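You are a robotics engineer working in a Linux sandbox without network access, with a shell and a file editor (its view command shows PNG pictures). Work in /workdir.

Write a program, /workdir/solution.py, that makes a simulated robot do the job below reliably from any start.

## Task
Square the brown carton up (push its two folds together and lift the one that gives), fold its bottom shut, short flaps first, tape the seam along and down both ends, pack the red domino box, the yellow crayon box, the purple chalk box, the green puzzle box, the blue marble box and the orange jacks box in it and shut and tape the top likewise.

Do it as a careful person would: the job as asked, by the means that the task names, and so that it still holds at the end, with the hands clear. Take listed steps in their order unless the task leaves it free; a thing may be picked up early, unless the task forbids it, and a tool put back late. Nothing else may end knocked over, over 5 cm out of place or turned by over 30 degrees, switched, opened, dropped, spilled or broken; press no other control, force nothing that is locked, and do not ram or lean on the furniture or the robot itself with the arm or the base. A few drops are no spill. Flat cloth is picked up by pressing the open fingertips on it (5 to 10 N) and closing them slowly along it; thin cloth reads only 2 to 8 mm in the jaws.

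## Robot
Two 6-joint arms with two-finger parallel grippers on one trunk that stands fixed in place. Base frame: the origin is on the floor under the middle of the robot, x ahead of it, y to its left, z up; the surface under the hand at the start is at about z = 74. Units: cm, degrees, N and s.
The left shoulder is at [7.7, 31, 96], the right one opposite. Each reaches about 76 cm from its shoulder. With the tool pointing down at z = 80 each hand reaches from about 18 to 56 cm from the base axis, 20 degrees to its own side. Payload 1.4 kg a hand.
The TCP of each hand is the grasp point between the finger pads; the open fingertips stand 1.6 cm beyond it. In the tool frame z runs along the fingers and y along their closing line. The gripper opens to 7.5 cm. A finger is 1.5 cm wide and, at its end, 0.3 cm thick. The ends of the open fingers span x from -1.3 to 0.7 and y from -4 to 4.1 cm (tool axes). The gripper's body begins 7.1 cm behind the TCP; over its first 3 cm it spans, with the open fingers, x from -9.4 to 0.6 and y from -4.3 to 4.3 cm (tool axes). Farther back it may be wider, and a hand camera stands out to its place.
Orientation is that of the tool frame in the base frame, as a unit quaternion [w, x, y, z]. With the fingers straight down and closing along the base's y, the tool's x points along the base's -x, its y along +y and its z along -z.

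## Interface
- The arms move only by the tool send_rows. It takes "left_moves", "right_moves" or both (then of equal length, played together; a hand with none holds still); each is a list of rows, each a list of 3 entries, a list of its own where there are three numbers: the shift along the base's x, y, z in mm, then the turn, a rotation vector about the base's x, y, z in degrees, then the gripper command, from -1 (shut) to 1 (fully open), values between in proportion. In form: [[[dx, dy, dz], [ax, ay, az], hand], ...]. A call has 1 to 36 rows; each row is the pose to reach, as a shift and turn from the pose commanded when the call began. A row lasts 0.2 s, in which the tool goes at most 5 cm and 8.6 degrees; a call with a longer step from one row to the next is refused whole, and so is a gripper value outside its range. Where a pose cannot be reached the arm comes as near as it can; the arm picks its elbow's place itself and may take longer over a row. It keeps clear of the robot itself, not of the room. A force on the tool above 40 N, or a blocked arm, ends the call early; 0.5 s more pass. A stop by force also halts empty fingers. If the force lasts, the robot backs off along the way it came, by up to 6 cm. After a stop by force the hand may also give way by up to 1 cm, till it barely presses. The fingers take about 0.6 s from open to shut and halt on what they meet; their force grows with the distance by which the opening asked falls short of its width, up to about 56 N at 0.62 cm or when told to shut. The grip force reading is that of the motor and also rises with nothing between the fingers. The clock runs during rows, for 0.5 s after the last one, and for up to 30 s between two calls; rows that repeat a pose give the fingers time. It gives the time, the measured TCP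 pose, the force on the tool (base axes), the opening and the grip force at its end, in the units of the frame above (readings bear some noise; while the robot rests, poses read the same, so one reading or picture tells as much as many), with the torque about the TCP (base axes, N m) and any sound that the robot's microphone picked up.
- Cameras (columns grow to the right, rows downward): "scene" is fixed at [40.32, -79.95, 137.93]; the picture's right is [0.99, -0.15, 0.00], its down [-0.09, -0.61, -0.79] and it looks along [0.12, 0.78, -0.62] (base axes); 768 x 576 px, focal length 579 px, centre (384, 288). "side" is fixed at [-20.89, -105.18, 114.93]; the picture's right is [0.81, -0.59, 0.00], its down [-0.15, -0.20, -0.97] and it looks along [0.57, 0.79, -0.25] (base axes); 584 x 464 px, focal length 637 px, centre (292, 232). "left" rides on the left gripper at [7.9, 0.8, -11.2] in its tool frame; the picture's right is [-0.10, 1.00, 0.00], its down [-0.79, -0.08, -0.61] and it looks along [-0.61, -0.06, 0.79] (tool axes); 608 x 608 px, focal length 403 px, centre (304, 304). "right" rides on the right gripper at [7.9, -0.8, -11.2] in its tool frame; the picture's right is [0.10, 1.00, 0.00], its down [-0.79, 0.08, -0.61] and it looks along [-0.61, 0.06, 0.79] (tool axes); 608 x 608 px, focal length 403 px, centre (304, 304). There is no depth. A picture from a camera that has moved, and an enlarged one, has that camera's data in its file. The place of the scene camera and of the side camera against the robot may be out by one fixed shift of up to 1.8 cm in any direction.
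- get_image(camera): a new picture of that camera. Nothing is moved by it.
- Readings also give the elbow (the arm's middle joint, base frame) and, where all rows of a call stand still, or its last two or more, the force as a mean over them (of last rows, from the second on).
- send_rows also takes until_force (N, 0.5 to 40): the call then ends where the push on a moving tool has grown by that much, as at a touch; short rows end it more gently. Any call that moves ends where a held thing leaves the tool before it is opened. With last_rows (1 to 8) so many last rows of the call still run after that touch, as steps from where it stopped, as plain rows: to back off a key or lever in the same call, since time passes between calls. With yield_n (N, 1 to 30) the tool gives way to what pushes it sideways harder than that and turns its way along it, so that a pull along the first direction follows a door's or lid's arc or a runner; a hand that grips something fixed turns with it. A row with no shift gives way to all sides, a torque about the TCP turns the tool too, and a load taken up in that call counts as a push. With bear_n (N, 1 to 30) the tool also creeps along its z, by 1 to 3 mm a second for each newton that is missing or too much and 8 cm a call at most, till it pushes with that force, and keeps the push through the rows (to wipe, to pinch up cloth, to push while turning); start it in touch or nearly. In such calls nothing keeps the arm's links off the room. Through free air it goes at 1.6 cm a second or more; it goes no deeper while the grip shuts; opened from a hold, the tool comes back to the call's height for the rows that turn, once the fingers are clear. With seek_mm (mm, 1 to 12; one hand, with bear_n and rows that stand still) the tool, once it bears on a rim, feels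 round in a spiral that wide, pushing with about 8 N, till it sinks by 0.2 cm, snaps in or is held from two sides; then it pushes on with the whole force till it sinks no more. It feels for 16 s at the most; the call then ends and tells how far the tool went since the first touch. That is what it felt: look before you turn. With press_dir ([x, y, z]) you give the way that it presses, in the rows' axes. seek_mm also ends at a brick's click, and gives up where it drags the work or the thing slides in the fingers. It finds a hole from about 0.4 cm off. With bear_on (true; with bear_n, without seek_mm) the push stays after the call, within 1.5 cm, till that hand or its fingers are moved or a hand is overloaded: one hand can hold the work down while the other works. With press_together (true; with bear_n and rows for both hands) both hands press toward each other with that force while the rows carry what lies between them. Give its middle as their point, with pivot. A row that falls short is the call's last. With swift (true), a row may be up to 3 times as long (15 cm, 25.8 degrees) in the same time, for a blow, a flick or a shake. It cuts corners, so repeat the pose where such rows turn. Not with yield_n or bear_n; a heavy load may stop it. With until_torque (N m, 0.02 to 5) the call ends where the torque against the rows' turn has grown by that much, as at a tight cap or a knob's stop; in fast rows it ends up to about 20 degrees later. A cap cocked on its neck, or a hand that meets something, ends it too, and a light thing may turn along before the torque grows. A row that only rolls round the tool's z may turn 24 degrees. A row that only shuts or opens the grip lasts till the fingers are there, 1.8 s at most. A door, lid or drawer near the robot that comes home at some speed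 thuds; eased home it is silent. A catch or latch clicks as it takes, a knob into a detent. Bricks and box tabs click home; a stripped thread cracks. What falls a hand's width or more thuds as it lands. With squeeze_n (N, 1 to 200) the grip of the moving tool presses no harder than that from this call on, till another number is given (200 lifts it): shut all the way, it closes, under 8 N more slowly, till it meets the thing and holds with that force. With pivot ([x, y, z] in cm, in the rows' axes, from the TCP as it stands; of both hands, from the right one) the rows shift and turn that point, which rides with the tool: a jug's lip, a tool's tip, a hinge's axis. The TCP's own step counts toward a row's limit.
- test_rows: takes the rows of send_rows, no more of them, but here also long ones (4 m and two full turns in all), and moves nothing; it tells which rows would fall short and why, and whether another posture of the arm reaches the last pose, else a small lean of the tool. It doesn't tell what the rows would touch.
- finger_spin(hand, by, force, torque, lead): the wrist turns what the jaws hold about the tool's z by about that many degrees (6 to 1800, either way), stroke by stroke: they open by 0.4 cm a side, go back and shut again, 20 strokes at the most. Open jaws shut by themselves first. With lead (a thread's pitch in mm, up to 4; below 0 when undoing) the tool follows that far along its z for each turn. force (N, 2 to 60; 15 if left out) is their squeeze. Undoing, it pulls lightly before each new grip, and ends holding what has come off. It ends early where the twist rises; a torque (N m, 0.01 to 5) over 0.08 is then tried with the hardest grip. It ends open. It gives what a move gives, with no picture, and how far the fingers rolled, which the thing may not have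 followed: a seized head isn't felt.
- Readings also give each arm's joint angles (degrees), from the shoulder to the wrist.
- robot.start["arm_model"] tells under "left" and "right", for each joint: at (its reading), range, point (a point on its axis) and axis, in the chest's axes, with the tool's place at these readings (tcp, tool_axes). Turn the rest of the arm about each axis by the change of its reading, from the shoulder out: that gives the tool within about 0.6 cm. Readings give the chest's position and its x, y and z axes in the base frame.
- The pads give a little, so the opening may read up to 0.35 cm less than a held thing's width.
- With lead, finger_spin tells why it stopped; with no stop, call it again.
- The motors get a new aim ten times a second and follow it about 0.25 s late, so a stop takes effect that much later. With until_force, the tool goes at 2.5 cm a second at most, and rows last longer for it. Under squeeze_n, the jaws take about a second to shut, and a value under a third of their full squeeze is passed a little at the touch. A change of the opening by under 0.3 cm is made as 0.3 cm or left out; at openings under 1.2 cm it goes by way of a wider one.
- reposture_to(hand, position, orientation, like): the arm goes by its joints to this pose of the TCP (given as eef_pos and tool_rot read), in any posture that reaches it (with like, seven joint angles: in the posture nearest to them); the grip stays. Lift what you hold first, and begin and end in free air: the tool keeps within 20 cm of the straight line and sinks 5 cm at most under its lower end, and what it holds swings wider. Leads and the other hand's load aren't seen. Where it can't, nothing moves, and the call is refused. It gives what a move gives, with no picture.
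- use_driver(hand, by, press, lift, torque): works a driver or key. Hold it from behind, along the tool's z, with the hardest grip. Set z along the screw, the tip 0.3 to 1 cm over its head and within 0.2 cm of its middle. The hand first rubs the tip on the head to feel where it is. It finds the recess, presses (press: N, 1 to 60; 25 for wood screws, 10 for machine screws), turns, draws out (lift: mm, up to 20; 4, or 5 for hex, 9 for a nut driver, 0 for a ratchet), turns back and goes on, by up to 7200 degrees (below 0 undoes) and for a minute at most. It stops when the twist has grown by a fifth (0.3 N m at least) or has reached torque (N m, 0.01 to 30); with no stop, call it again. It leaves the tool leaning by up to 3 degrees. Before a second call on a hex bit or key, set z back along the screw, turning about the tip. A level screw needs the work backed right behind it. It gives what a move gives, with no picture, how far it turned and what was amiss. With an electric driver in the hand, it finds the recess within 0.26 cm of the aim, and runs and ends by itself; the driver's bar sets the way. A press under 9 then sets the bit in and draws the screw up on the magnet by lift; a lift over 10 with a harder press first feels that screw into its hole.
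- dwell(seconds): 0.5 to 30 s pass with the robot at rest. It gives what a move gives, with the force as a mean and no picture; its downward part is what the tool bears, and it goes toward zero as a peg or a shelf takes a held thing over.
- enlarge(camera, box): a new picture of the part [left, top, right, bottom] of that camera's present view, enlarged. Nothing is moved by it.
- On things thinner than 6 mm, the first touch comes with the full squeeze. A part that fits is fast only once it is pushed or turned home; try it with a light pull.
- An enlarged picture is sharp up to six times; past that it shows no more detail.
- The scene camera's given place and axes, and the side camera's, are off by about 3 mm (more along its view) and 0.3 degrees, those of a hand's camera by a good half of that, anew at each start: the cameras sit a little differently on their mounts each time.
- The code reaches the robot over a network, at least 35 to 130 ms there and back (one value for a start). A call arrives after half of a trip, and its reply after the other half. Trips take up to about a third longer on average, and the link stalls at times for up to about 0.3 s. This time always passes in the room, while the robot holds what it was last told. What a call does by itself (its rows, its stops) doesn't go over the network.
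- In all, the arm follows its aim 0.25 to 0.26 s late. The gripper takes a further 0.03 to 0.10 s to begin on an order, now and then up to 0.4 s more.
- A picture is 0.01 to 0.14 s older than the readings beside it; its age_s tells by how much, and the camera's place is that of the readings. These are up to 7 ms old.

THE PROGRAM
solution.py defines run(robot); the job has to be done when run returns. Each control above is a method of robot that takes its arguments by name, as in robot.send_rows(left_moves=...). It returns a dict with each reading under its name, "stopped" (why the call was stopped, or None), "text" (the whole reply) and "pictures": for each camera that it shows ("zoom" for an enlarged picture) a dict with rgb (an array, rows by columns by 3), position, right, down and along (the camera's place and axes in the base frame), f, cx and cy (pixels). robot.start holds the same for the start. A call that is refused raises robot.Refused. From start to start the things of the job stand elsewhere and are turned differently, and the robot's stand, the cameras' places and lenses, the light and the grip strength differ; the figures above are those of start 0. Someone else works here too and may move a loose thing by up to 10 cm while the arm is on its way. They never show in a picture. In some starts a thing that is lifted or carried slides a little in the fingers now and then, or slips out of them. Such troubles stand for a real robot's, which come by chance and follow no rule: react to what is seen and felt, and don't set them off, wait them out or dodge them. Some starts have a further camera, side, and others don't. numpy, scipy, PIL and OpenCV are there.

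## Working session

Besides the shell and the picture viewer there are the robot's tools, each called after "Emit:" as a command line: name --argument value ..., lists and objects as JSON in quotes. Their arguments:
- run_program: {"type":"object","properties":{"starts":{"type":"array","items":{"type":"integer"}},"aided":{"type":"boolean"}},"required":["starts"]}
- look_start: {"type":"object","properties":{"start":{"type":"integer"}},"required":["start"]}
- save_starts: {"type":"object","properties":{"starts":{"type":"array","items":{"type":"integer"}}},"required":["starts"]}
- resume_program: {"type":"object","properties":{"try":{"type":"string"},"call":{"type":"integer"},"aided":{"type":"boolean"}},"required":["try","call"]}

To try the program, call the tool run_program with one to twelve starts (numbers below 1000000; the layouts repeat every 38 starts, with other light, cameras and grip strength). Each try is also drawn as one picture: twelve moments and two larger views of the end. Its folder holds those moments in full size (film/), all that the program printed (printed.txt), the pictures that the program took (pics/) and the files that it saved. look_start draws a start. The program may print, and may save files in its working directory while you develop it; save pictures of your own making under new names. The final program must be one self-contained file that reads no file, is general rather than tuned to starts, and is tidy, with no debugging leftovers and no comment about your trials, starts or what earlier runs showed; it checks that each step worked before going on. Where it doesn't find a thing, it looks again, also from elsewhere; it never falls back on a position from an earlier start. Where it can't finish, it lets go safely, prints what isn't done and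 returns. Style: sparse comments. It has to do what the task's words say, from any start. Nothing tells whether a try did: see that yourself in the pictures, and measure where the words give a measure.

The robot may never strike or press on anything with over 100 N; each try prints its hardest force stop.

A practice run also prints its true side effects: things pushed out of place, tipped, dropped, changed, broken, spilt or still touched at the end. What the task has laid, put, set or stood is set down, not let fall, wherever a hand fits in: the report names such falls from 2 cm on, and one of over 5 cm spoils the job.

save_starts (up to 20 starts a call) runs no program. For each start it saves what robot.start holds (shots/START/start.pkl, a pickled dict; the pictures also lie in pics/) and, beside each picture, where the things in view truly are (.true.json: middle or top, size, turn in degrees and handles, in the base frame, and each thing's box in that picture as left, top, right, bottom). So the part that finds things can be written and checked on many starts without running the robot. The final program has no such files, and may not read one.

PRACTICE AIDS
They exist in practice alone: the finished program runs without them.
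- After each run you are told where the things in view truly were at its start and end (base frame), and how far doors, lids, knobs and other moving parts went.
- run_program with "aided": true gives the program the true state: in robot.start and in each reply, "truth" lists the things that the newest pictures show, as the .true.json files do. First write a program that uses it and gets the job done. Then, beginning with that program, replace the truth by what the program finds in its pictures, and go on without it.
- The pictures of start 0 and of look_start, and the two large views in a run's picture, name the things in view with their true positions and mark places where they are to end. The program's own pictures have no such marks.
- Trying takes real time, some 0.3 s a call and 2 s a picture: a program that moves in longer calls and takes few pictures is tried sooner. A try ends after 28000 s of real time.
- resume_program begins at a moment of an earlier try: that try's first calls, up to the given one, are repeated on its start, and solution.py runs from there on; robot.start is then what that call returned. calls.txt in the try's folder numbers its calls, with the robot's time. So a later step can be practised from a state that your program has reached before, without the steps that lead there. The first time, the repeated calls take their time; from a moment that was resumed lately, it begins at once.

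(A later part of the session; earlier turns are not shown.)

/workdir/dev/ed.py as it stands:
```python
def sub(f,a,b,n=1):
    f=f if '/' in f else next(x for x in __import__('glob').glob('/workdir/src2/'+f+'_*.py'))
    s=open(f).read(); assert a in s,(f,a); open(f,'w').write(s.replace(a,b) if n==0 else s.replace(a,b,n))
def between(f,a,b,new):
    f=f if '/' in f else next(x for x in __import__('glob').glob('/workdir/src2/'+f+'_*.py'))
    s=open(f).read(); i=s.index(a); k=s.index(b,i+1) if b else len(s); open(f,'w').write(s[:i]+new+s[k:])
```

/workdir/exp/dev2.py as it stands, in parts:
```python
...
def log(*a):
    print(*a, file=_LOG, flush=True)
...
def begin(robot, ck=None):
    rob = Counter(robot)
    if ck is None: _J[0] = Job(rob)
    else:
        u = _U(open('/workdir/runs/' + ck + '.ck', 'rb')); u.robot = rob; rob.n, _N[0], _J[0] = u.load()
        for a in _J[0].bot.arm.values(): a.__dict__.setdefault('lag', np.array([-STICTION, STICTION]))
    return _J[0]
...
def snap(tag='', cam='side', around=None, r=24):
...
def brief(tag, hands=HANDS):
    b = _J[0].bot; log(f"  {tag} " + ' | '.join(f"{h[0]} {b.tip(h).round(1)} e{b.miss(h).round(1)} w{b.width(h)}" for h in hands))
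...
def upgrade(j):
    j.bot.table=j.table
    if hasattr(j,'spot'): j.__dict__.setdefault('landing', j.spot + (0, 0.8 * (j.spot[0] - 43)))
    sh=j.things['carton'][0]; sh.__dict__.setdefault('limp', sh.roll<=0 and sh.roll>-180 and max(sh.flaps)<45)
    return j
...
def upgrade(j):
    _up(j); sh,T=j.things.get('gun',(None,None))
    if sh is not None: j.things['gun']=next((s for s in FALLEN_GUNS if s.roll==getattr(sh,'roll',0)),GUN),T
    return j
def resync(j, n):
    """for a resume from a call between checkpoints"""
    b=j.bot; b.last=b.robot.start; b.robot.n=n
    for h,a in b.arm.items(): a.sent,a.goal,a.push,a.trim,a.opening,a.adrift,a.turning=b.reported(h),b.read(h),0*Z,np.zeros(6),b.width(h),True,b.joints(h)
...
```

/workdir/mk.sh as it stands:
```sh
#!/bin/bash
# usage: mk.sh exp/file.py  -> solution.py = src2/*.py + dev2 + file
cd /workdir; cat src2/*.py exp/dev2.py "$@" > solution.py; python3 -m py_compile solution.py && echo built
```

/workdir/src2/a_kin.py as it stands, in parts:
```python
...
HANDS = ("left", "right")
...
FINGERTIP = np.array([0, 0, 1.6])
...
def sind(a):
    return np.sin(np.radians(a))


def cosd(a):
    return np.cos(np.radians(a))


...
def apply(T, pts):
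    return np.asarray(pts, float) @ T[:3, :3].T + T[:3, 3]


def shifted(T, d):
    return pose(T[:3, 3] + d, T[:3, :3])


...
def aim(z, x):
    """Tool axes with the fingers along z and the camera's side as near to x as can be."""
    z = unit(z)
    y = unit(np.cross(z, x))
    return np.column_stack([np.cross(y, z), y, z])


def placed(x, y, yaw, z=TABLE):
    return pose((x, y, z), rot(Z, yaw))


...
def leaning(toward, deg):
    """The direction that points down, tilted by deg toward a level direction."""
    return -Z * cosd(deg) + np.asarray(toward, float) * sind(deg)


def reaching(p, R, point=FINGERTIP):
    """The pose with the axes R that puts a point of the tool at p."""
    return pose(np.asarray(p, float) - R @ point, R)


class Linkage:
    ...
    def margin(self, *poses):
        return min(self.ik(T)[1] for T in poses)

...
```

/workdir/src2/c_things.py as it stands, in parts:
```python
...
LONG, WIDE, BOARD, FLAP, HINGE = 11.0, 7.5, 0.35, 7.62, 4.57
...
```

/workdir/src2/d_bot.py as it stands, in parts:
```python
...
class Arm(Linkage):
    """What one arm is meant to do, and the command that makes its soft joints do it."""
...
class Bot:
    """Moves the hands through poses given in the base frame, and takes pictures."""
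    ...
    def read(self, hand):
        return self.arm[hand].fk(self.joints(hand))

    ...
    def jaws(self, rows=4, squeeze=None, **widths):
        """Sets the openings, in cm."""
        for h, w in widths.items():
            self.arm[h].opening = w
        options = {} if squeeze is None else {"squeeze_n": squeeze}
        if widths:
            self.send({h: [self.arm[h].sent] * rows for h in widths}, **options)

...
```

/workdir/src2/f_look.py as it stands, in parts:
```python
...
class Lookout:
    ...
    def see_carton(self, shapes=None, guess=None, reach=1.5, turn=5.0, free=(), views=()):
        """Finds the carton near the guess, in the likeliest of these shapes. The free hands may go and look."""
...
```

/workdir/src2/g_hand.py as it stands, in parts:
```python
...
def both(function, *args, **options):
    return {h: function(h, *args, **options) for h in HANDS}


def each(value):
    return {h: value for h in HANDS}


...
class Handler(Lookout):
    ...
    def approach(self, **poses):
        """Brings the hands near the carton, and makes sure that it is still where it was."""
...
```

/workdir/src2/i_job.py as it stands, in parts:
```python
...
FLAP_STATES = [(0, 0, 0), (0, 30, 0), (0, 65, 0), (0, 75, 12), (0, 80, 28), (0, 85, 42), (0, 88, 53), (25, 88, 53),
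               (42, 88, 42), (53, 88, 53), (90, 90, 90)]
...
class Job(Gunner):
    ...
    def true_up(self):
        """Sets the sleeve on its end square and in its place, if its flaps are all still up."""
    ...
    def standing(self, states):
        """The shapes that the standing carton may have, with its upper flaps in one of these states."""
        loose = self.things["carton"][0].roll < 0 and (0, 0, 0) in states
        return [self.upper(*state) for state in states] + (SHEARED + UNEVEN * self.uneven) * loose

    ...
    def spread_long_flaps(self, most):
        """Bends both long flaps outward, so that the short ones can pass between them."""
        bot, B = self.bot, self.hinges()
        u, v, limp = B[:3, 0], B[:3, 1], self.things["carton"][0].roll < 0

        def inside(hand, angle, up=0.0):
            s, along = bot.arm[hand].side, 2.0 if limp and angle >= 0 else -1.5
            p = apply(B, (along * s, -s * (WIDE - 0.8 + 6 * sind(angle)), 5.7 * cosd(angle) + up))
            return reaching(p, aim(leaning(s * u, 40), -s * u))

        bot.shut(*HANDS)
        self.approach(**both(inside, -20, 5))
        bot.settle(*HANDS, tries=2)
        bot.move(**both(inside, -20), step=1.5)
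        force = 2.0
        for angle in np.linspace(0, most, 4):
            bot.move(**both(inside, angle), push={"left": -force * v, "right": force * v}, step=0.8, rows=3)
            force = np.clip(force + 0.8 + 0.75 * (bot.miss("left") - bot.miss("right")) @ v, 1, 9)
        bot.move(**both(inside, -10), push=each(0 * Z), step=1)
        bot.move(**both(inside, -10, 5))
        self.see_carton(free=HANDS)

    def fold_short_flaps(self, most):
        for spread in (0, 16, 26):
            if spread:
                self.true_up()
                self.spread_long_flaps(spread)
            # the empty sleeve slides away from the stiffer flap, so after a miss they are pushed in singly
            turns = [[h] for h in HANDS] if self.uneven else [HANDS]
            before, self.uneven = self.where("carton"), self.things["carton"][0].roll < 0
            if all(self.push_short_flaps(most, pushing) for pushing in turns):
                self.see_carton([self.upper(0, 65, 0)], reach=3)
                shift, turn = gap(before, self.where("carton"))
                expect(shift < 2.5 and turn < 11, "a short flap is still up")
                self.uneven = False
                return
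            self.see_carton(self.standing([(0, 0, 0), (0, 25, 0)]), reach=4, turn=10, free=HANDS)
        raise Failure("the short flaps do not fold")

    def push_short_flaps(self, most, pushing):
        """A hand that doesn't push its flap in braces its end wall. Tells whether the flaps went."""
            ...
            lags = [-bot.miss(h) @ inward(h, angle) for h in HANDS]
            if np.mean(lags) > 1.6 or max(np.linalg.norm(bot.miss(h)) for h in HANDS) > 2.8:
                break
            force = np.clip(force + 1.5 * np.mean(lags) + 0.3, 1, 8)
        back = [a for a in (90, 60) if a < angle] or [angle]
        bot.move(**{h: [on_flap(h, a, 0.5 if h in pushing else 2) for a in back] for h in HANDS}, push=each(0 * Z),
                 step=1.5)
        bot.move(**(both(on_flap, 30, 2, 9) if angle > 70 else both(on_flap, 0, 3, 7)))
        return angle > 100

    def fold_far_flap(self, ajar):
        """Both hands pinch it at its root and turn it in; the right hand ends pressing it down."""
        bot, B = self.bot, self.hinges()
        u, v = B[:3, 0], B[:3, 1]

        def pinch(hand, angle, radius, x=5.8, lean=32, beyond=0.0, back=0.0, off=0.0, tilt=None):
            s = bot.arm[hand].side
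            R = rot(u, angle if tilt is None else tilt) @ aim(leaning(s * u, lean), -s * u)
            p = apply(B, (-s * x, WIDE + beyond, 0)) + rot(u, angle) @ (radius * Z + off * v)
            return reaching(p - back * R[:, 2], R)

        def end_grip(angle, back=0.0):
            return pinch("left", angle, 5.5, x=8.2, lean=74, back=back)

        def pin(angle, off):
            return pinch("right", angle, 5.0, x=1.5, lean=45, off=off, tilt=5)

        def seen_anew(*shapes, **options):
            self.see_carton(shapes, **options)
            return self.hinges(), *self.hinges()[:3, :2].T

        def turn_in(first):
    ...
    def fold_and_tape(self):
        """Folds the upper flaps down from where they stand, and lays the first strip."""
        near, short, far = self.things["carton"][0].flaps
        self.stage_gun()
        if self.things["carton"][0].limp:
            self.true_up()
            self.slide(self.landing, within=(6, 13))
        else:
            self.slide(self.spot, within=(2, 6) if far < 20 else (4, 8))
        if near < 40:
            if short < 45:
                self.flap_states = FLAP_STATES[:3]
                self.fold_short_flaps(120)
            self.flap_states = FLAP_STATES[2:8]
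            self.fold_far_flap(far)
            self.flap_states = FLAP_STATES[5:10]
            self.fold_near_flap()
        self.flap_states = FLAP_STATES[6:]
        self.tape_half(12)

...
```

```bash
cd /workdir; cut -c1-190 runs/145_start96/log.txt | awk '/TRUE/{t=$0; getline; gsub(/ +/," "); sub(/.*TRUE/,"",t); print t, $0; next} {print}' | sed 's/tilt 90//' | cut -c1-220 | head -90
```

```text
  see run:2834>main:2940 (43.4,-12.7,-90)->(43.3,-10.1,-84) r-90 w90 n813 sh0.43 sc0.21 v3 | [36.1, -9.8, 86.1] yaw -85.0  wall 85.8 lbf=31 rbf=3
  see true_up:2173>see_shear:2157 (43.3,-10.1,-84)->(43.3,-9.7,-87) r-90 w90 n854 sh0.47 sc0.25 v3 | [36.1, -9.8, 86.1] yaw -85.0  wall 85.8 lbf=31 rbf=3
 carry [36.1, -9.6, 86.1] yaw -85.0  wall 85.8 lbf=26 rbf=3  l [42.4 1.8 95.2] e[0.1 0.3 0.1] w6.99 | r [ 44.3 -20.5 95.1] e[0.1 0.2 0. ] w7.02
 carry [35.9, -12.7, 86.1] yaw -90.0  wall 89.9   l [43.2 -1.5 95.9] e[0.3 0.4 1.2] w0.26 | r [ 43.3 -24. 95. ] e[0.3 0.1 0.2] w0.29
 carry [35.7, -12.6, 86.1] yaw -90.0  wall 89.6 lbf=11  l [ 41.7 -1.5 101.2] e[0.2 0.3 0.4] w3.97 | r [ 41.6 -24.1 100.5] e[ 0.1 0. -0.3] w3.97
  see true_up:2173>see_shear:2157 (43.0,-13.0,-90)->(42.8,-12.7,-90) r-90 w90 n857 sh0.72 sc0.44 v3 | [35.7, -12.6, 86.1] yaw -90.0  wall 89.6 lbf=11
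 push_ [35.7, -12.3, 86.1] yaw -90.0  wall 89.6 lbf=11  l [42.6 -1.4 96.2] e[-0.2 -0.2 0.1] w4.96 | r [ 42.8 -24.1 87.5] e[ 0. 0.1 -0.8] w4.99
 push_ [35.7, -12.1, 86.1] yaw -89.0  wall 88.9 lbf=22  l [42.8 -3.4 97. ] e[-0.1 -0.9 0.9] w4.96 | r [ 42.9 -23.9 87.7] e[ 0.1 0.3 -0.6] w4.99
 push_ [35.8, -12.0, 86.1] yaw -90.0  wall 89.2 lbf=33  l [42.9 -4.6 96.4] e[ 0.1 -0.6 0.7] w4.96 | r [ 42.8 -23.9 87.7] e[ 0.1 0.3 -0.6] w4.99
 push_ [35.8, -12.0, 86.1] yaw -90.0  wall 89.3 lbf=44  l [42.9 -5.8 95.6] e[ 0. -0.4 0.7] w4.96 | r [ 42.9 -23.9 87.7] e[ 0.1 0.3 -0.6] w4.99
 push_ [35.8, -12.0, 86.1] yaw -90.0  wall 89.3 lbf=56  l [42.9 -6.7 94.5] e[ 0. -0.2 0.8] w4.96 | r [ 42.8 -23.9 87.7] e[ 0.1 0.3 -0.6] w4.99
 push_ [35.8, -12.0, 86.1] yaw -90.0  wall 89.3 lbf=70  l [42.8 -7.4 93.1] e[-0. -0.2 0.9] w4.96 | r [ 42.9 -23.9 87.7] e[ 0.1 0.4 -0.6] w4.99
 push_ [35.8, -12.0, 86.1] yaw -90.0  wall 89.3 lbf=86  l [42.8 -7.7 91.5] e[-0. -0.2 0.9] w4.96 | r [ 42.9 -23.8 87.8] e[ 0.1 0.4 -0.5] w4.99
 push_ [35.8, -11.7, 86.1] yaw -90.0  wall 89.2 lbf=108  l [42.8 -7.3 89.1] e[-0. 0.1 0.1] w4.96 | r [ 42.9 -23.5 87.9] e[ 0.2 0.7 -0.4] w4.99
 push_ [35.9, -7.6, 86.1] yaw -88.0  wall 88.9 lbf=87  l [42.7 -6.5 87.5] e[-0.1 0.5 -0.4] w4.96 | r [ 43. -23.3 88.2] e[ 0.2 1. -0.2] w4.99
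 push_ [35.9, -6.8, 86.1] yaw -88.0  wall 88.8 lbf=56  l [42.7 -6.4 93.4] e[-0.1 0.1 -0.3] w4.96 | r [ 42.8 -25.4 88.2] e[ 0.1 0.3 -0.1] w4.99
 push_ [35.9, -6.8, 86.1] yaw -88.0  wall 88.8 lbf=56  l [42.9 -4.9 98.8] e[-0. -0.4 -0.3] w4.96 | r [ 42.8 -25.5 98.8] e[ 0.1 0.2 -0.5] w4.99
  !! FAIL push_short_flaps:2284>approach:1548 the carton has moved
  see g:2910>recover:2657 (43.1,-7.0,-89)->(43.2,-6.5,-88) r-90 w90 n930 sh0.57 sc0.33 v3 | [36.0, -7.0, 86.1] yaw -88.0  wall 89.7 lbf=56
  see true_up:2173>see_shear:2157 (43.2,-6.4,-88)->(43.3,-6.6,-88) r-90 w90 n862 sh0.66 sc0.31 v3 | [36.0, -7.0, 86.1] yaw -88.0  wall 89.7 lbf=56
 carry [36.0, -7.0, 86.1] yaw -88.0  wall 89.7 lbf=56  l [43. 4.9 94.8] e[ 0.1 0.4 -0.3] w6.96 | r [ 43.6 -17.2 94.9] e[ 0. 0.6 -0.2] w6.99
 carry [35.9, -6.1, 86.1] yaw -87.0  wall 89.7 lbf=56  l [ 41.9 2.9 101.4] e[0.3 0.1 0.3] w4.0 | r [ 42.1 -15.8 101.1] e[ 0. 0.2 -0. ] w3.97
  see true_up:2173>see_shear:2157 (43.3,-6.6,-88)->(43.1,-5.9,-88) r-90 w90 n852 sh0.71 sc0.44 v3 | [35.9, -6.1, 86.1] yaw -87.0  wall 89.7 lbf=56
 carry [35.9, -6.1, 86.1] yaw -87.0  wall 89.7 lbf=56  l [42.7 5.3 95. ] e[ 0.2 0.1 -0.1] w6.99 | r [ 43.5 -17.1 94.8] e[ 0.1 0. -0.3] w6.99
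 carry [35.8, -6.1, 86.1] yaw -87.0  wall 89.7 lbf=56  l [ 41.7 3.2 101.4] e[ 0.5 -0.2 0.3] w4.0 | r [ 42.1 -15.6 100.7] e[ 0.1 -0.2 -0.4] w3.97
  see true_up:2173>see_shear:2157 (43.1,-5.9,-88)->(43.0,-5.8,-87) r-90 w90 n849 sh0.69 sc0.45 v3 | [35.8, -6.1, 86.1] yaw -87.0  wall 89.7 lbf=56
 carry [35.8, -6.1, 86.1] yaw -87.0  wall 89.7 lbf=56  l [42.3 5.7 95.1] e[0. 0.3 0. ] w6.99 | r [ 43.4 -16.9 94.7] e[-0.1 0.1 -0.4] w6.99
 carry [35.8, -5.9, 86.1] yaw -87.0  wall 89.5 lbf=56  l [ 41.4 3.8 101.3] e[0.4 0.3 0.2] w4.0 | r [ 42.2 -15.2 101. ] e[ 0.2 0. -0.1] w3.97
  see true_up:2173>see_shear:2157 (42.9,-5.8,-87)->(42.9,-5.6,-87) r-90 w90 n851 sh0.69 sc0.46 v3 | [35.8, -5.9, 86.1] yaw -87.0  wall 89.5 lbf=56
 carry [35.8, -5.9, 86.1] yaw -87.0  wall 89.5 lbf=56  l [42.1 5.6 95. ] e[-0.2 0. -0.1] w6.99 | r [ 43.4 -16.7 95. ] e[-0. 0. -0.1] w6.99
 carry [35.8, -5.6, 86.1] yaw -87.0  wall 89.3 lbf=56  l [ 41.2 3.7 101.3] e[ 0.2 -0.1 0.2] w4.0 | r [ 42.1 -15. 101.2] e[0.2 0. 0.1] w3.97
  see true_up:2173>see_shear:2157 (42.9,-5.6,-87)->(42.9,-5.4,-87) r-90 w90 n844 sh0.69 sc0.46 v3 | [35.8, -5.6, 86.1] yaw -87.0  wall 89.3 lbf=56
 carry [35.8, -5.6, 86.1] yaw -87.0  wall 89.3 lbf=56  l [42.4 5.8 95.1] e[ 0.1 -0. 0. ] w6.99 | r [ 43.4 -16.6 94.9] e[-0.1 -0. -0.2] w6.99
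 carry [35.8, -5.5, 86.1] yaw -87.0  wall 89.3 lbf=56  l [ 41.3 4.2 101.3] e[0.3 0.2 0.2] w4.0 | r [ 42.1 -14.8 101. ] e[ 0.1 -0.1 -0.2] w3.97
  !! FAIL fold_and_tape:2466>true_up:2179 the carton does not stay square
  see g:2910>recover:2657 (42.9,-5.4,-87)->(42.9,-5.2,-87) r-90 w90 n849 sh0.67 sc0.44 v3 | [35.8, -5.5, 86.1] yaw -87.0  wall 89.3 lbf=56
  see true_up:2173>see_shear:2157 (43.0,-5.2,-87)->(43.0,-5.1,-87) r-90 w90 n872 sh0.58 sc0.38 v3 | [35.8, -5.5, 86.1] yaw -87.0  wall 89.3 lbf=56
  see slide:1669>clamp:1647 (43.0,-13.0,-90)->(43.4,-13.6,-88) r-90 w90 n930 sh0.54 sc0.35 v3 | [36.3, -12.6, 86.1] yaw -88.0  wall 86.1 lbf=56
 push_ [36.3, -12.6, 86.1] yaw -88.0  wall 86.1 lbf=56  l [42.9 -2. 96.1] e[-0.2 0.1 -0. ] w4.99 | r [ 43.4 -24.9 87.8] e[-0.3 0.2 -0.5] w4.99
 push_ [36.4, -12.3, 86.1] yaw -87.0  wall 86.1 lbf=56  l [42.8 -4.2 96.6] e[-0.3 -0.8 0.5] w4.99 | r [ 43.3 -24.4 87.9] e[-0.4 0.7 -0.4] w4.99
 push_ [36.4, -12.3, 86.1] yaw -87.0  wall 86.1 lbf=56  l [43. -5.6 96. ] e[-0.1 -0.7 0.3] w4.99 | r [ 43.3 -24.4 88. ] e[-0.4 0.7 -0.3] w4.99
 push_ [36.4, -12.3, 86.1] yaw -87.0  wall 86.1 lbf=56  l [43. -6.8 94.9] e[-0.1 -0.5 0. ] w4.99 | r [ 43.4 -24.4 87.9] e[-0.3 0.7 -0.4] w4.99
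 push_ [36.4, -12.4, 86.1] yaw -87.0  wall 86.5 lbf=64  l [43.1 -7.3 93.8] e[-0.1 0.1 0.1] w4.99 | r [ 43.5 -24.4 87.9] e[-0.3 0.7 -0.4] w4.99
 push_ [36.4, -12.5, 86.1] yaw -87.0  wall 87.1 lbf=77  l [43.2 -7.9 92.4] e[-0.1 0.2 0.2] w4.99 | r [ 43.5 -24.4 87.9] e[-0.3 0.7 -0.4] w4.99
 push_ [36.3, -12.5, 86.1] yaw -87.0  wall 87.5 lbf=92  l [43.2 -8.1 90.9] e[-0. 0.3 0.3] w4.99 | r [ 43.5 -24.4 87.9] e[-0.3 0.7 -0.4] w4.99
 push_ [36.3, -12.5, 86.1] yaw -87.0  wall 87.5 lbf=104  l [43.2 -8. 89.5] e[-0. 0.3 0.5] w4.99 | r [ 43.5 -24.4 87.9] e[-0.3 0.7 -0.4] w4.99
 push_ [36.3, -12.5, 86.1] yaw -87.0  wall 87.5 lbf=111  l [43.3 -7.9 88.7] e[ 0.1 -0. 0.9] w4.99 | r [ 43.5 -24.4 87.9] e[-0.3 0.7 -0.4] w4.99
 push_ [36.3, -12.3, 86.1] yaw -88.0  wall 87.4 lbf=67  l [43.4 -7.4 93.7] e[0.2 0. 0. ] w4.99 | r [ 43.7 -26.5 88.4] e[-0. 0.1 0.1] w4.99
 push_ [36.3, -12.3, 86.1] yaw -88.0  wall 87.4 lbf=59  l [43.2 -5.5 99.2] e[ 0.1 -0.2 0.1] w4.99 | r [ 44.3 -26.9 99.2] e[ 0.6 -0.3 -0.1] w4.99
 push_ [36.3, -13.6, 86.1] yaw -86.0  wall 87.4 lbf=59  l [42.7 -1.8 88.7] e[-0.4 0.3 0.4] w4.99 | r [ 43.7 -25.1 96.1] e[ 0. -0. -0.1] w4.99
 push_ [36.7, -13.7, 86.2] yaw -84.0  wall 86.3 lbf=59 rbf=11  l [42.9 -1.9 88.7] e[-0.2 0.2 0.4] w4.99 | r [ 43.8 -24. 95.9] e[ 0.1 -0.1 -0.2] w4.99
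 push_ [36.7, -13.6, 86.1] yaw -84.0  wall 86.3 lbf=59 rbf=23  l [42.9 -1.9 88.6] e[-0.1 0.2 0.3] w4.99 | r [ 43.7 -22.8 95.6] e[ 0.1 -0.5 -0.1] w4.99
 push_ [36.7, -13.6, 86.1] yaw -84.0  wall 86.3 lbf=59 rbf=41  l [42.9 -1.9 88.6] e[-0.1 0.2 0.3] w4.99 | r [ 43.7 -21.5 94.5] e[ 0.1 -0.5 -0.3] w4.99
 push_ [36.7, -13.6, 86.1] yaw -84.0  wall 86.3 lbf=59 rbf=56  l [42.9 -2. 88.6] e[-0.1 0.2 0.3] w4.99 | r [ 43.7 -20.6 93.5] e[ 0.1 -0.7 -0.2] w4.99
 push_ [36.7, -13.7, 86.1] yaw -85.0  wall 86.7 lbf=59 rbf=71  l [43. -2. 88.7] e[-0.1 0.2 0.4] w4.99 | r [ 43.6 -20. 92.4] e[ 0. -0.9 0.2] w4.99
 push_ [36.7, -13.7, 86.1] yaw -85.0  wall 87.5 lbf=59 rbf=99  l [43. -2. 88.7] e[-0. 0.1 0.4] w4.99 | r [ 43.5 -19.9 90.3] e[-0. -1.1 -0.3] w4.99
 push_ [36.8, -15.7, 86.1] yaw -86.0  wall 87.3 lbf=59 rbf=112  l [42.8 -3.4 89.5] e[-0.2 -1.3 1.2] w4.99 | r [ 43.2 -19.5 88.3] e[-0.3 -0.5 -0.7] w4.99
 push_ [36.9, -17.4, 86.1] yaw -85.0  wall 87.3 lbf=59 rbf=107  l [42.9 -3.4 89.6] e[-0.2 -1.3 1.3] w4.99 | r [ 43.2 -20. 87.5] e[-0.4 -0.6 -0.4] w4.99
 push_ [37.1, -17.8, 86.1] yaw -85.0  wall 87.3 lbf=59 rbf=57  l [42.6 -0.8 88.5] e[-0.4 -0.1 0.2] w4.99 | r [ 43.6 -19.8 93.4] e[ 0. 0.1 -0.3] w4.99
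 push_ [37.1, -17.8, 86.1] yaw -85.0  wall 87.3 lbf=59 rbf=57  l [42.8 -0.7 99.6] e[-0.2 -0.1 0.3] w4.99 | r [ 43.6 -21.7 99.3] e[-0. 0.1 0.2] w4.99
  see fold_and_tape:2473>fold_short_flaps:2260 (43.4,-13.6,-88)->(44.2,-17.4,-86) r-90 w90 n627 sh0.41 sc0.23 v3 | [37.1, -17.8, 86.1] yaw -85.0  wall 87.3 lbf=59 rbf=57
  !! FAIL fold_and_tape:2473>fold_short_flaps:2262 a short flap is still up
  see g:2910>recover:2657 (44.2,-17.4,-86)->(44.2,-17.3,-85) r-90 w90 n777 sh0.53 sc0.28 v3 | [37.1, -17.8, 86.1] yaw -85.0  wall 87.3 lbf=59 rbf=57
  see slide:1669>clamp:1647 (43.0,-13.0,-90)->(43.4,-13.5,-89) r-90 w90 n934 sh0.57 sc0.37 v3 | [36.2, -12.6, 86.1] yaw -88.0  wall 86.3 lbf=59 rbf=57
  see fold_far_flap:2367>seen_anew:2318 (43.4,-13.5,-89)->(43.2,-13.4,-89) r-90 w90 n295 sh0.65 sc0.45 v2 | [36.2, -14.0, 86.1] yaw -90.0  wall 92.4 bbf=76 lbf=89 rbf=88
  see fold_and_tape:2475>fold_far_flap:2376 (43.2,-13.4,-89)->(42.7,-13.7,-89) r-90 w90 n426 sh0.57 sc0.28 v2 | [35.6, -13.9, 86.1] yaw -90.0  wall 92.2 bbf=90 lbf=90 rbf=90
  see fold_and_tape:2477>fold_near_flap:2408 (42.7,-13.7,-89)->(44.2,-13.9,-91) r-90 w90 n307 sh0.88 sc0.49 v1 | [37.1, -13.6, 86.1] yaw -91.0  wall 90.2 bbf=90 fbf=88 lbf=90 rbf=90
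  held [-0.5  0.3  0.4  0.7 -0.1 -1.3] mid [ 43.6 -40.4  98.7]  ([44.3, -39.6, 98.2], 90)
  held [ 0.   0.1  0.   0.1 -0.1 -0.7] mid [ 43.8 -43.1 109.8] tilt 91 ([44.6, -42.2, 109.3], 91)
  see tape_half:2452>tape_reaches:2432 (44.2,-13.9,-91)->(45.0,-13.6,-91) r-90 w90 n463 sh0.57 sc0.31 v2 | [38.1, -13.6, 86.1] yaw -91.0 tilt 91 wall 90.2 bbf=90 fbf=90 lbf=90 rbf=90
  tape [ 6.8 15.8] rips 8 True
  see tape_half:2453>let_up:2459 (45.0,-13.6,-91)->(43.6,-13.5,-93) r-90 w90 n341 sh0.79 sc0.42 v1 | [36.6, -12.9, 86.1] yaw -93.0  wall 90.2 bbf=90 fbf=90 lbf=90 rbf=90
CHECKPOINT half call 825 t 1217.5 real 1085
```

```bash
cd /workdir && python3 - <<'E'
exec(open('/workdir/dev/ed.py').read())
sub('i','''    def fold_short_flaps(self, most):
''','''    def fold_short_flaps(self):
''')
sub('i','self.fold_short_flaps(120)','self.fold_short_flaps()')
sub('i','''            # the empty sleeve slides away from the stiffer flap, so after a miss they are pushed in singly
            turns = [[h] for h in HANDS] if self.uneven else [HANDS]
''','''            # the empty sleeve slides away from the stiffer flap, so after a miss they are first broken in singly
            turns = [(88, [h]) for h in HANDS if self.uneven] + [(120, HANDS)]
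''')
sub('i','if all(self.push_short_flaps(most, pushing) for pushing in turns):','if all(self.push_short_flaps(*turn) for turn in turns):')
sub('i','''        return angle > 100
''','''        return angle > most - 15
''')
E
cat > exp/un.py <<'E'
def main(robot):
    j=upgrade(begin(robot,'143_start96/stand')); resync(j,275); b=j.bot
    j.uneven=True; j.flap_states=FLAP_STATES[:3]
    j.see_carton(j.standing([(0, 0, 0), (0, 25, 0)]), reach=4, turn=10, free=HANDS)
    log(j.things['carton'][0].bottom)
    old=Bot.move
    def move(self,*a,**o):
        old(self,*a,**o)
        n=sys._getframe(1).f_code.co_name
        if n in ('spread_long_flaps',): snap(n[:5],cam='scene',r=20); brief('    ')
    Bot.move=move
    j.true_up(); log(j.things['carton'][0].bottom); j.spread_long_flaps(16); j.spread_long_flaps(26)
    j.fold_short_flaps()
E
./mk.sh exp/un.py; awk 'length>120' src2/*.py
```

```text
built
```

Emit:
resume_program --try "143_start96" --call 275 --aided true

```text
start 96: the program ran to its end; ended at 616 s after 119 calls; force stops 0; side effects: post carton back bottom is still touched; post carton front bottom is still touched; picture: runs/146_start96/film.png
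truly, at the start (base frame, cm): brown carton middle [42.0, -14.9, 74.2], turned -32.0 degrees; red domino box middle [63.9, 12.6, 75.7], turned 111.0 degrees; brown carton inside top [39.9, -18.3, 81.8], turned -32.0 degrees; yellow crayon box middle [34.0, 7.2, 75.1], turned -60.0 degrees; purple chalk box middle [52.7, 3.3, 75.3], turned 135.0 degrees; green puzzle box middle [51.4, 15.1, 75.8], turned 90.0 degrees; blue marble box middle [31.6, 20.2, 75.8], turned -82.0 degrees; orange jacks box middle [51.4, 26.1, 75.5], turned 147.0 degrees; brown carton left bottom flap middle [34.8, -19.9, 74.8], turned to 0.0 degrees (shut 90.0, open 0.0); brown carton front bottom flap middle [37.6, -22.1, 74.2], turned to 0.0 degrees (shut 90.0, open 0.0); brown carton left wall middle [39.0, -13.1, 74.8], turned to 2.0 degrees (shut 90.0, open 0.0); brown carton left top flap middle [43.2, -6.3, 74.8], turned to 0.0 degrees (shut 90.0, open 0.0); brown carton front top flap middle [46.4, -7.8, 74.2], turned to 0.0 degrees (shut 90.0, open 0.0); brown carton back bottom flap middle [50.4, -29.9, 75.1], turned to 0.0 degrees (shut 90.0, open 0.0); pink gift tray middle [45.0, 62.8, 76.5], turned -90.0 degrees; brown carton back wall middle [54.8, -22.8, 75.1], turned to 178.0 degrees (shut 90.0, open 0.0)
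truly, at the end (base frame, cm): brown carton middle [37.7, -14.4, 86.1], turned -67.0 degrees; red domino box middle [63.9, 12.6, 75.7], turned 111.0 degrees; brown carton inside top [44.8, -11.4, 90.1], turned -67.0 degrees; yellow crayon box middle [30.5, 31.6, 75.1], turned 20.0 degrees; purple chalk box middle [39.8, 11.1, 75.3], turned -160.0 degrees; green puzzle box middle [51.4, 15.1, 75.8], turned 90.0 degrees; blue marble box middle [31.6, 20.2, 75.8], turned -82.0 degrees; orange jacks box middle [51.4, 26.1, 75.5], turned 147.0 degrees; brown carton back bottom flap middle [53.0, -10.2, 94.5], turned to -8.0 degrees (shut 90.0, open 0.0); brown carton front bottom flap middle [37.0, -14.7, 94.5], turned to -11.3 degrees (shut 90.0, open 0.0); brown carton back wall middle [52.5, -10.4, 86.1], turned to 97.9 degrees (shut 90.0, open 0.0); brown carton left bottom flap middle [41.0, -2.7, 94.1], turned to 11.0 degrees (shut 90.0, open 0.0); brown carton right bottom flap middle [49.4, -22.7, 94.1], turned to 0.3 degrees (shut 90.0, open 0.0); brown carton left wall middle [40.8, -2.0, 86.1], turned to 82.1 degrees (shut 90.0, open 0.0); brown carton right wall middle [49.4, -22.7, 86.1], turned to 82.1 degrees (shut 90.0, open 0.0); brown carton back top flap middle [52.5, -10.4, 77.8], turned to 0.7 degrees (shut 90.0, open 0.0)
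truly, parts that move: brown carton left bottom flap turns from 90 (shut) to 0 (open) degrees: 0 at the start, 0 to 30.8 on the way, 11 at the end; brown carton front bottom flap turns from 90 (shut) to 0 (open) degrees: 0 at the start, -12 to 0 on the way, -11.3 at the end; brown carton left wall turns from 90 (shut) to 0 (open) degrees: 2 at the start, 2 to 88.9 on the way, 82.1 at the end; brown carton left top flap turns from 90 (shut) to 0 (open) degrees: 0 at the start, 0 to 0 on the way, -0 at the end; brown carton front top flap turns from 90 (shut) to 0 (open) degrees: 0 at the start, 0 to 1.2 on the way, 0.3 at the end; brown carton back bottom flap turns from 90 (shut) to 0 (open) degrees: 0 at the start, -8.9 to 1.2 on the way, -8 at the end; brown carton back wall turns from 90 (shut) to 0 (open) degrees: 178 at the start, 91.1 to 178 on the way, 97.9 at the end; brown carton right bottom flap turns from 90 (shut) to 0 (open) degrees: 2.8 at the start, 0.3 to 2.8 on the way, 0.3 at the end
```

```bash
cd /workdir; cut -c1-190 runs/146_start96/log.txt | awk '/TRUE/{t=$0; getline; gsub(/ +/," "); sub(/.*TRUE/,"",t); print t, $0; next} {print}' | sed 's/tilt 90//' | cut -c1-220 | head -50
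```

```text
  see run:2834>main:2940 (43.4,-12.7,-90)->(43.2,-10.2,-84) r-90 w90 n807 sh0.44 sc0.23 v3 | [36.1, -9.8, 86.1] yaw -85.0  wall 85.8 lbf=31 rbf=3
(0, 0, 0, 30)
  see true_up:2173>see_shear:2157 (43.2,-10.2,-84)->(43.2,-9.7,-87) r-90 w90 n850 sh0.46 sc0.25 v3 | [36.1, -9.8, 86.1] yaw -85.0  wall 85.8 lbf=31 rbf=3
  see true_up:2173>see_shear:2157 (43.0,-13.0,-90)->(43.1,-13.0,-90) r-90 w90 n856 sh0.68 sc0.44 v3 | [36.0, -12.9, 86.1] yaw -89.0  wall 88.9 lbf=11
(0, 0, 0, 30)
 sprea [36.0, -12.9, 86.1] yaw -89.0  wall 88.9 lbf=11  l [ 38.4 -12. 95.2] e[-0.1 -0.3 -0.8] w0.0 | r [ 47.8 -14.4 95.2] e[-0.1 0.2 -0.8] w0.0
 sprea [36.2, -14.0, 86.1] yaw -78.0  wall 86.5 bbf=-4 fbf=-3 lbf=11  l [ 35.7 -15. 95.9] e[-0.7 0.2 -0.4] w0.0 | r [ 50.3 -11.2 96.4] e[ 0.5 -0.1 0.1] w0.0
 sprea [36.2, -14.1, 86.1] yaw -78.0  wall 86.9 bbf=-6 fbf=-4 lbf=11  l [ 35.7 -15.1 96. ] e[-0.2 0.1 -0.3] w0.0 | r [ 50.7 -11.3 96.4] e[ 0.4 -0.3 0.1] w0.0
 sprea [36.3, -14.2, 86.1] yaw -78.0  wall 87.1 bbf=-7 fbf=-6 lbf=11  l [ 35.5 -15.3 96. ] e[ 0.2 -0.1 -0.3] w0.0 | r [ 51. -11.4 96.4] e[ 0.1 -0.3 0.1] w0.0
 sprea [36.3, -14.2, 86.1] yaw -78.0  wall 87.2 bbf=-9 fbf=-8 lbf=11  l [ 35.3 -15.4 96. ] e[ 0.4 -0.2 -0.1] w0.0 | r [ 51.3 -11.3 96.4] e[-0.2 -0.3 0.2] w0.0
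 sprea [36.1, -13.2, 86.1] yaw -78.0  wall 81.4 lbf=11  l [ 37.6 -11.9 95.6] e[ 0.1 -0.2 -0.7] w0.0 | r [ 48.8 -14.3 95.3] e[-0. 0.3 -1. ] w0.0
 sprea [36.1, -13.2, 86.1] yaw -78.0  wall 81.4 lbf=11  l [ 37.6 -11.8 100.7] e[ 0.1 -0.1 -0.5] w0.0 | r [ 48.8 -14.4 101.3] e[-0. 0.2 -0. ] w0.0
  see main:2948>spread_long_flaps:2249 (43.1,-13.1,-89)->(43.0,-11.9,-79) r-90 w90 n836 sh0.50 sc0.25 v3 | [36.1, -13.2, 86.1] yaw -78.0  wall 81.4 lbf=11
 sprea [36.1, -13.2, 86.1] yaw -78.0  wall 81.4 lbf=11  l [ 38.4 -11.4 95.5] e[ 0.2 -0.1 -0.5] w0.0 | r [ 47.6 -12.2 95.8] e[-0.3 0.3 -0.2] w0.0
 sprea [37.2, -14.2, 86.1] yaw -68.0  wall 82.1 bbf=-4 fbf=-5 lbf=11  l [ 36.7 -15.1 96. ] e[-0.2 0. -0.4] w0.0 | r [50.5 -8. 96.7] e[1.3 0.6 0.4] w0.0
 sprea [38.4, -14.1, 86.1] yaw -69.0  wall 83.2 bbf=-8 fbf=-11 lbf=11  l [ 37.4 -15.3 96.1] e[ 1.4 0. -0.2] w0.0 | r [52.1 -7.5 96.7] e[2. 0.9 0.4] w0.0
 sprea [37.9, -14.3, 86.1] yaw -68.0  wall 82.7 bbf=-8 fbf=-12 lbf=11  l [ 36.7 -15.5 96.1] e[ 1.7 -0. 0. ] w0.0 | r [51.6 -8. 95.3] e[ 0.7 0.2 -0.8] w0.0
  !! FAIL spread_long_flaps:2245>send:748 left hand would fall short: row 3 (row 3: the arm would meet the other arm; short by 0.4 cm and 0.0 
ABORT Failure('left hand would fall short: row 3 (row 3: the arm would meet the other arm; short by 0.4 cm and 0.0 degrees; another posture of the arm reaches the last pose)') [('main', 2948
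 abort [37.7, -14.4, 86.1] yaw -67.0  wall 82.1 bbf=-8 fbf=-11 lbf=11  TRUE abort [37.7, -14.4, 86.1] yaw -67.0 tilt 90 wall 82.1 bbf=-8 fbf=-11 lbf=11
```

```bash
cd /workdir && cat src2/*.py > /tmp/s.py && python3 - <<'E'
exec(open('/tmp/s.py').read())
for x0,y0 in ((43,-13),(46,-10.6),(49,-8.2),(51,-8.2)):
    B=shifted(placed(x0,y0,-90),16.6*Z); u=B[:3,0]
    for lean in (40,30):
      out=[]
      for h in HANDS:
        a=Arm(h); s=a.side
        for vv in (7.6,9.3,11,12.3):
            T=reaching(apply(B,(0,-s*vv,5.3)),aim(leaning(s*u,lean),-s*u)); out.append(round(a.margin(T),0))
      print(x0,lean,out)
print(FINGERTIP)
E
grep -h "  spot" runs/14[03]_*/log.txt runs/13[46]_*/log.txt | sort | uniq -c
```

```text
43 40 [np.float64(34.0), np.float64(40.0), np.float64(45.0), np.float64(49.0), np.float64(11.0), np.float64(6.0), np.float64(-6.0), np.float64(-9.0)]
43 30 [np.float64(11.0), np.float64(17.0), np.float64(23.0), np.float64(27.0), np.float64(5.0), np.float64(-3.0), np.float64(-10.0), np.float64(-16.0)]
46 40 [np.float64(31.0), np.float64(37.0), np.float64(44.0), np.float64(46.0), np.float64(-1.0), np.float64(-10.0), np.float64(-19.0), np.float64(-26.0)]
46 30 [np.float64(10.0), np.float64(16.0), np.float64(22.0), np.float64(26.0), np.float64(-10.0), np.float64(-19.0), np.float64(-27.0), np.float64(-34.0)]
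49 40 [np.float64(26.0), np.float64(33.0), np.float64(40.0), np.float64(43.0), np.float64(-19.0), np.float64(-28.0), np.float64(-37.0), np.float64(-44.0)]
49 30 [np.float64(6.0), np.float64(13.0), np.float64(20.0), np.float64(25.0), np.float64(-28.0), np.float64(-37.0), np.float64(-46.0), np.float64(-53.0)]
51 40 [np.float64(17.0), np.float64(25.0), np.float64(32.0), np.float64(37.0), np.float64(-30.0), np.float64(-39.0), np.float64(-48.0), np.float64(-55.0)]
51 30 [np.float64(-2.0), np.float64(5.0), np.float64(12.0), np.float64(17.0), np.float64(-39.0), np.float64(-48.0), np.float64(-57.0), np.float64(-64.0)]
[0.  0.  1.6]
     21   spot [ 43. -13.]
      2   spot [ 44. -13.]
      2   spot [ 45. -13.]
```

```bash
cd /workdir && python3 - <<'E'
exec(open('/workdir/dev/ed.py').read())
between('i','''        u, v, limp = B[:3, 0], B[:3, 1], self.things''','''        self.approach(**both(inside, -20, 5))''','''        u, v = B[:3, 0], B[:3, 1]
        # the empty sleeve shears, unless the jaws straddle the flaps and pull right against each other
        opening, along, aside = (5, 0.5, 2.2) if self.things["carton"][0].roll < 0 else (0, -1.5, -0.8)

        def inside(hand, angle, up=0.0):
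            s = bot.arm[hand].side
            p = apply(B, (along * s, -s * (WIDE + aside + 6 * sind(angle)), 5.7 * cosd(angle) + up))
            return reaching(p, aim(leaning(s * u, 40), -s * u))

        bot.jaws(**each(opening))
''')
sub('i','''                self.true_up()
                self.spread_long_flaps(spread)
''','''                self.spread_long_flaps(spread)
                self.true_up()
''')
E
cat > exp/un.py <<'E'
def main(robot):
    j=upgrade(begin(robot,'143_start96/stand')); resync(j,275); b=j.bot
    j.uneven=True; j.flap_states=FLAP_STATES[:3]
    j.see_carton(j.standing([(0, 0, 0), (0, 25, 0)]), reach=4, turn=10, free=HANDS)
    log(j.things['carton'][0].bottom)
    old=Bot.move
    def move(self,*a,**o):
        old(self,*a,**o)
        n=sys._getframe(1).f_code.co_name
        if n in ('spread_long_flaps',): snap(n[:5],cam='scene',r=20); brief('    ')
    Bot.move=move
    j.spread_long_flaps(16); j.true_up(); log(j.things['carton'][0].bottom); j.spread_long_flaps(26); j.true_up()
    j.fold_short_flaps()
E
./mk.sh exp/un.py; awk 'length>120' src2/*.py
```

```text
built
```

Emit:
resume_program --try "143_start96" --call 275 --aided true

```text
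start 96: the program ran to its end; ended at 687 s after 170 calls; force stops 0; side effects: none; picture: runs/147_start96/film.png
truly, at the start (base frame, cm): brown carton middle [42.0, -14.9, 74.2], turned -32.0 degrees; red domino box middle [63.9, 12.6, 75.7], turned 111.0 degrees; brown carton inside top [39.9, -18.3, 81.8], turned -32.0 degrees; yellow crayon box middle [34.0, 7.2, 75.1], turned -60.0 degrees; purple chalk box middle [52.7, 3.3, 75.3], turned 135.0 degrees; green puzzle box middle [51.4, 15.1, 75.8], turned 90.0 degrees; blue marble box middle [31.6, 20.2, 75.8], turned -82.0 degrees; orange jacks box middle [51.4, 26.1, 75.5], turned 147.0 degrees; brown carton left bottom flap middle [34.8, -19.9, 74.8], turned to 0.0 degrees (shut 90.0, open 0.0); brown carton front bottom flap middle [37.6, -22.1, 74.2], turned to 0.0 degrees (shut 90.0, open 0.0); brown carton left wall middle [39.0, -13.1, 74.8], turned to 2.0 degrees (shut 90.0, open 0.0); brown carton left top flap middle [43.2, -6.3, 74.8], turned to 0.0 degrees (shut 90.0, open 0.0); brown carton front top flap middle [46.4, -7.8, 74.2], turned to 0.0 degrees (shut 90.0, open 0.0); brown carton back bottom flap middle [50.4, -29.9, 75.1], turned to 0.0 degrees (shut 90.0, open 0.0); pink gift tray middle [45.0, 62.8, 76.5], turned -90.0 degrees; brown carton back wall middle [54.8, -22.8, 75.1], turned to 178.0 degrees (shut 90.0, open 0.0)
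truly, at the end (base frame, cm): brown carton middle [38.0, -12.3, 86.1], turned -87.0 degrees; red domino box middle [63.9, 12.6, 75.7], turned 111.0 degrees; yellow crayon box middle [30.5, 31.6, 75.1], turned 20.0 degrees; purple chalk box middle [39.8, 11.1, 75.3], turned -160.0 degrees; green puzzle box middle [51.4, 15.1, 75.8], turned 90.0 degrees; blue marble box middle [31.6, 20.2, 75.8], turned -82.0 degrees; orange jacks box middle [51.4, 26.1, 75.5], turned 147.0 degrees; brown carton left bottom flap middle [45.1, -3.9, 93.1], turned to 42.6 degrees (shut 90.0, open 0.0); brown carton right bottom flap middle [46.4, -21.0, 93.1], turned to 43.2 degrees (shut 90.0, open 0.0); brown carton left wall middle [45.1, -1.3, 86.1], turned to 85.5 degrees (shut 90.0, open 0.0); brown carton right wall middle [46.3, -23.7, 86.1], turned to 85.5 degrees (shut 90.0, open 0.0); brown carton front bottom flap middle [37.9, -12.3, 94.5], turned to -1.4 degrees (shut 90.0, open 0.0); brown carton back bottom flap middle [53.5, -12.7, 94.5], turned to -1.5 degrees (shut 90.0, open 0.0); brown carton left top flap middle [45.1, -1.3, 78.2], turned to -0.0 degrees (shut 90.0, open 0.0); brown carton right top flap middle [46.3, -23.7, 78.2], turned to 0.0 degrees (shut 90.0, open 0.0); brown carton back wall middle [53.4, -12.7, 86.1], turned to 94.5 degrees (shut 90.0, open 0.0)
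truly, parts that move: brown carton left bottom flap turns from 90 (shut) to 0 (open) degrees: 0 at the start, 0 to 86.5 on the way, 42.6 at the end; brown carton front bottom flap turns from 90 (shut) to 0 (open) degrees: 0 at the start, -10.3 to 0 on the way, -1.4 at the end; brown carton left wall turns from 90 (shut) to 0 (open) degrees: 2 at the start, 2 to 92.8 on the way, 85.5 at the end; brown carton left top flap turns from 90 (shut) to 0 (open) degrees: 0 at the start, 0 to 0 on the way, -0 at the end; brown carton front top flap turns from 90 (shut) to 0 (open) degrees: 0 at the start, 0 to 1.2 on the way, 1 at the end; brown carton back bottom flap turns from 90 (shut) to 0 (open) degrees: 0 at the start, -9.7 to 1.2 on the way, -1.5 at the end; brown carton back wall turns from 90 (shut) to 0 (open) degrees: 178 at the start, 87.2 to 178 on the way, 94.5 at the end; brown carton right bottom flap turns from 90 (shut) to 0 (open) degrees: 2.8 at the start, 0.3 to 87.9 on the way, 43.2 at the end
```

```bash
cd /workdir; cut -c1-190 runs/147_start96/log.txt | awk '/TRUE/{t=$0; getline; gsub(/ +/," "); sub(/.*TRUE/,"",t); print t, $0; next} {print}' | sed 's/tilt 90//' | cut -c1-220 | head -50
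```

```text
  see run:2836>main:2942 (43.4,-12.7,-90)->(43.2,-10.1,-84) r-90 w90 n811 sh0.41 sc0.23 v3 | [36.1, -9.8, 86.1] yaw -85.0  wall 85.8 lbf=31 rbf=3
(0, 0, 0, 30)
 sprea [36.1, -9.8, 86.1] yaw -85.0  wall 85.8 lbf=31 rbf=3  l [ 35.4 -11.3 95.3] e[-0.2 0.1 -0.7] w4.99 | r [50.4 -9. 95. ] e[-0.3 -0.2 -1. ] w5.02
 sprea [35.9, -9.8, 86.2] yaw -85.0  wall 85.8 lbf=31 rbf=3  l [ 32.8 -11.6 95.5] e[-0.8 0.1 -0.8] w4.99 | r [53.3 -8.7 96.2] e[ 0.5 -0.2 -0.1] w5.02
 sprea [35.8, -9.8, 86.1] yaw -85.0  wall 85.8 lbf=31 rbf=3  l [ 32.8 -11.7 95.6] e[-0.3 0. -0.8] w4.99 | r [53.1 -8.7 95.4] e[-0.2 -0.2 -0.9] w5.02
 sprea [36.4, -9.9, 86.3] yaw -87.0 tilt 89 wall 87.7 bbf=-3 fbf=-4 lbf=31 rbf=3  l [ 32.9 -11.8 95.6] e[ 0.4 -0. -0.6] w5.02 | r [53.8 -8.6 96. ] e[-0.1 -0.1 -0.3] w5.02
 sprea [36.7, -9.8, 86.3] yaw -91.0 tilt 88 wall 92.8 bbf=-6 fbf=-7 lbf=31 rbf=3  l [ 32.6 -11.9 95.7] e[ 0.7 -0. -0.5] w5.02 | r [54.1 -8.5 96.2] e[-0.3 -0.1 0. ] w5.05
 sprea [35.8, -9.7, 86.1] yaw -91.0  wall 91.2 lbf=31 rbf=3  l [ 34.8 -11.8 96.4] e[ 0.1 -0.2 0.2] w4.99 | r [52. -8.7 95.4] e[ 0.3 0. -0.8] w5.02
 sprea [35.8, -9.7, 86.1] yaw -91.0  wall 91.2 lbf=31 rbf=3  l [ 34.9 -11.7 101.5] e[ 0.2 -0.2 0.2] w4.99 | r [52.4 -8.6 99.9] e[ 0.6 0.1 -1.4] w5.02
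  see main:2950>spread_long_flaps:2251 (43.2,-10.1,-84)->(43.0,-9.7,-91) r-90 w90 n337 sh0.86 sc0.44 v1 | [35.8, -9.7, 86.1] yaw -91.0  wall 91.2 lbf=31 rbf=3
  see true_up:2173>see_shear:2157 (43.0,-9.7,-91)->(43.0,-9.7,-91) r-90 w90 n338 sh0.85 sc0.46 v1 | [35.8, -9.7, 86.1] yaw -91.0  wall 91.2 lbf=31 rbf=3
(0, 0, 0, 0)
 sprea [35.8, -9.7, 86.1] yaw -91.0  wall 91.2 lbf=31 rbf=3  l [ 35.1 -10.1 95.9] e[-0.2 -0. -0.1] w4.99 | r [50.2 -9.8 95.1] e[-0.5 -0.4 -0.9] w5.02
 sprea [35.9, -9.5, 86.4] yaw -91.0 tilt 91 wall 90.0 bbf=-2 fbf=-2 lbf=31 rbf=3  l [32.9 -9.7 96. ] e[-0.4 0.4 -0.4] w4.99 | r [53.6 -9.5 96.4] e[ 0.9 -0.1 0.1] w5.02
 sprea [35.8, -9.6, 86.5] yaw -89.0 tilt 91 wall 88.7 bbf=-3 fbf=-3 lbf=31 rbf=3  l [32.6 -9.8 96. ] e[ 0.2 0.2 -0.3] w4.99 | r [53.7 -9.5 96.5] e[ 0.2 -0. 0.2] w5.02
 sprea [35.5, -9.5, 86.2] yaw -89.0  wall 87.9 bbf=-5 fbf=-4 lbf=31 rbf=3  l [31.9 -9.7 95.8] e[ 0.5 0.3 -0.3] w5.02 | r [53.3 -9.6 95.6] e[-1.2 -0.1 -0.5] w5.05
 sprea [36.0, -9.5, 86.2] yaw -85.0  wall 84.8 bbf=-10 fbf=-10 lbf=31 rbf=3  l [31.8 -9.9 95.8] e[1.1 0.1 0. ] w5.05 | r [54.3 -9.5 95.6] e[-1.1 0. -0.2] w5.05
 sprea [35.7, -9.5, 86.1] yaw -87.0  wall 84.5 lbf=31 rbf=3  l [34.2 -9.8 96.8] e[-0.1 0.3 0.5] w4.99 | r [51.6 -9.7 95.5] e[-0. -0.3 -0.8] w5.02
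 sprea [35.7, -9.5, 86.1] yaw -87.0  wall 84.5 lbf=31 rbf=3  l [ 34.5 -9.8 101.6] e[0.2 0.3 0.3] w4.99 | r [ 51.7 -9.6 100.5] e[ 0.1 -0.2 -0.8] w5.02
  see main:2950>spread_long_flaps:2251 (43.0,-9.7,-91)->(43.0,-10.5,-87) r-90 w90 n873 sh0.42 sc0.17 v3 | [35.7, -9.5, 86.1] yaw -87.0  wall 84.5 lbf=31 rbf=3
  see true_up:2173>see_shear:2157 (43.0,-10.5,-87)->(42.9,-10.5,-87) r-90 w90 n852 sh0.46 sc0.21 v3 | [35.7, -9.5, 86.1] yaw -87.0  wall 84.5 lbf=31 rbf=3
  see true_up:2173>see_shear:2157 (43.0,-13.0,-90)->(43.2,-13.1,-90) r-90 w90 n355 sh0.82 sc0.41 v1 | [36.1, -12.9, 86.1] yaw -90.0  wall 90.3 lbf=11
  !! FAIL push_short_flaps:2286>approach:1548 the carton has moved
ABORT Moved('the carton has moved') [('main', 2951), ('fold_short_flaps', 2261), ('<genexpr>', 2261), ('push_short_flaps', 2286), ('approach', 1548)]
 abort [38.0, -12.3, 86.1] yaw -87.0  wall 85.5 lbf=43 rbf=43  TRUE abort [38.0, -12.3, 86.1] yaw -87.0 tilt 90 wall 85.5 lbf=43 rbf=43
```

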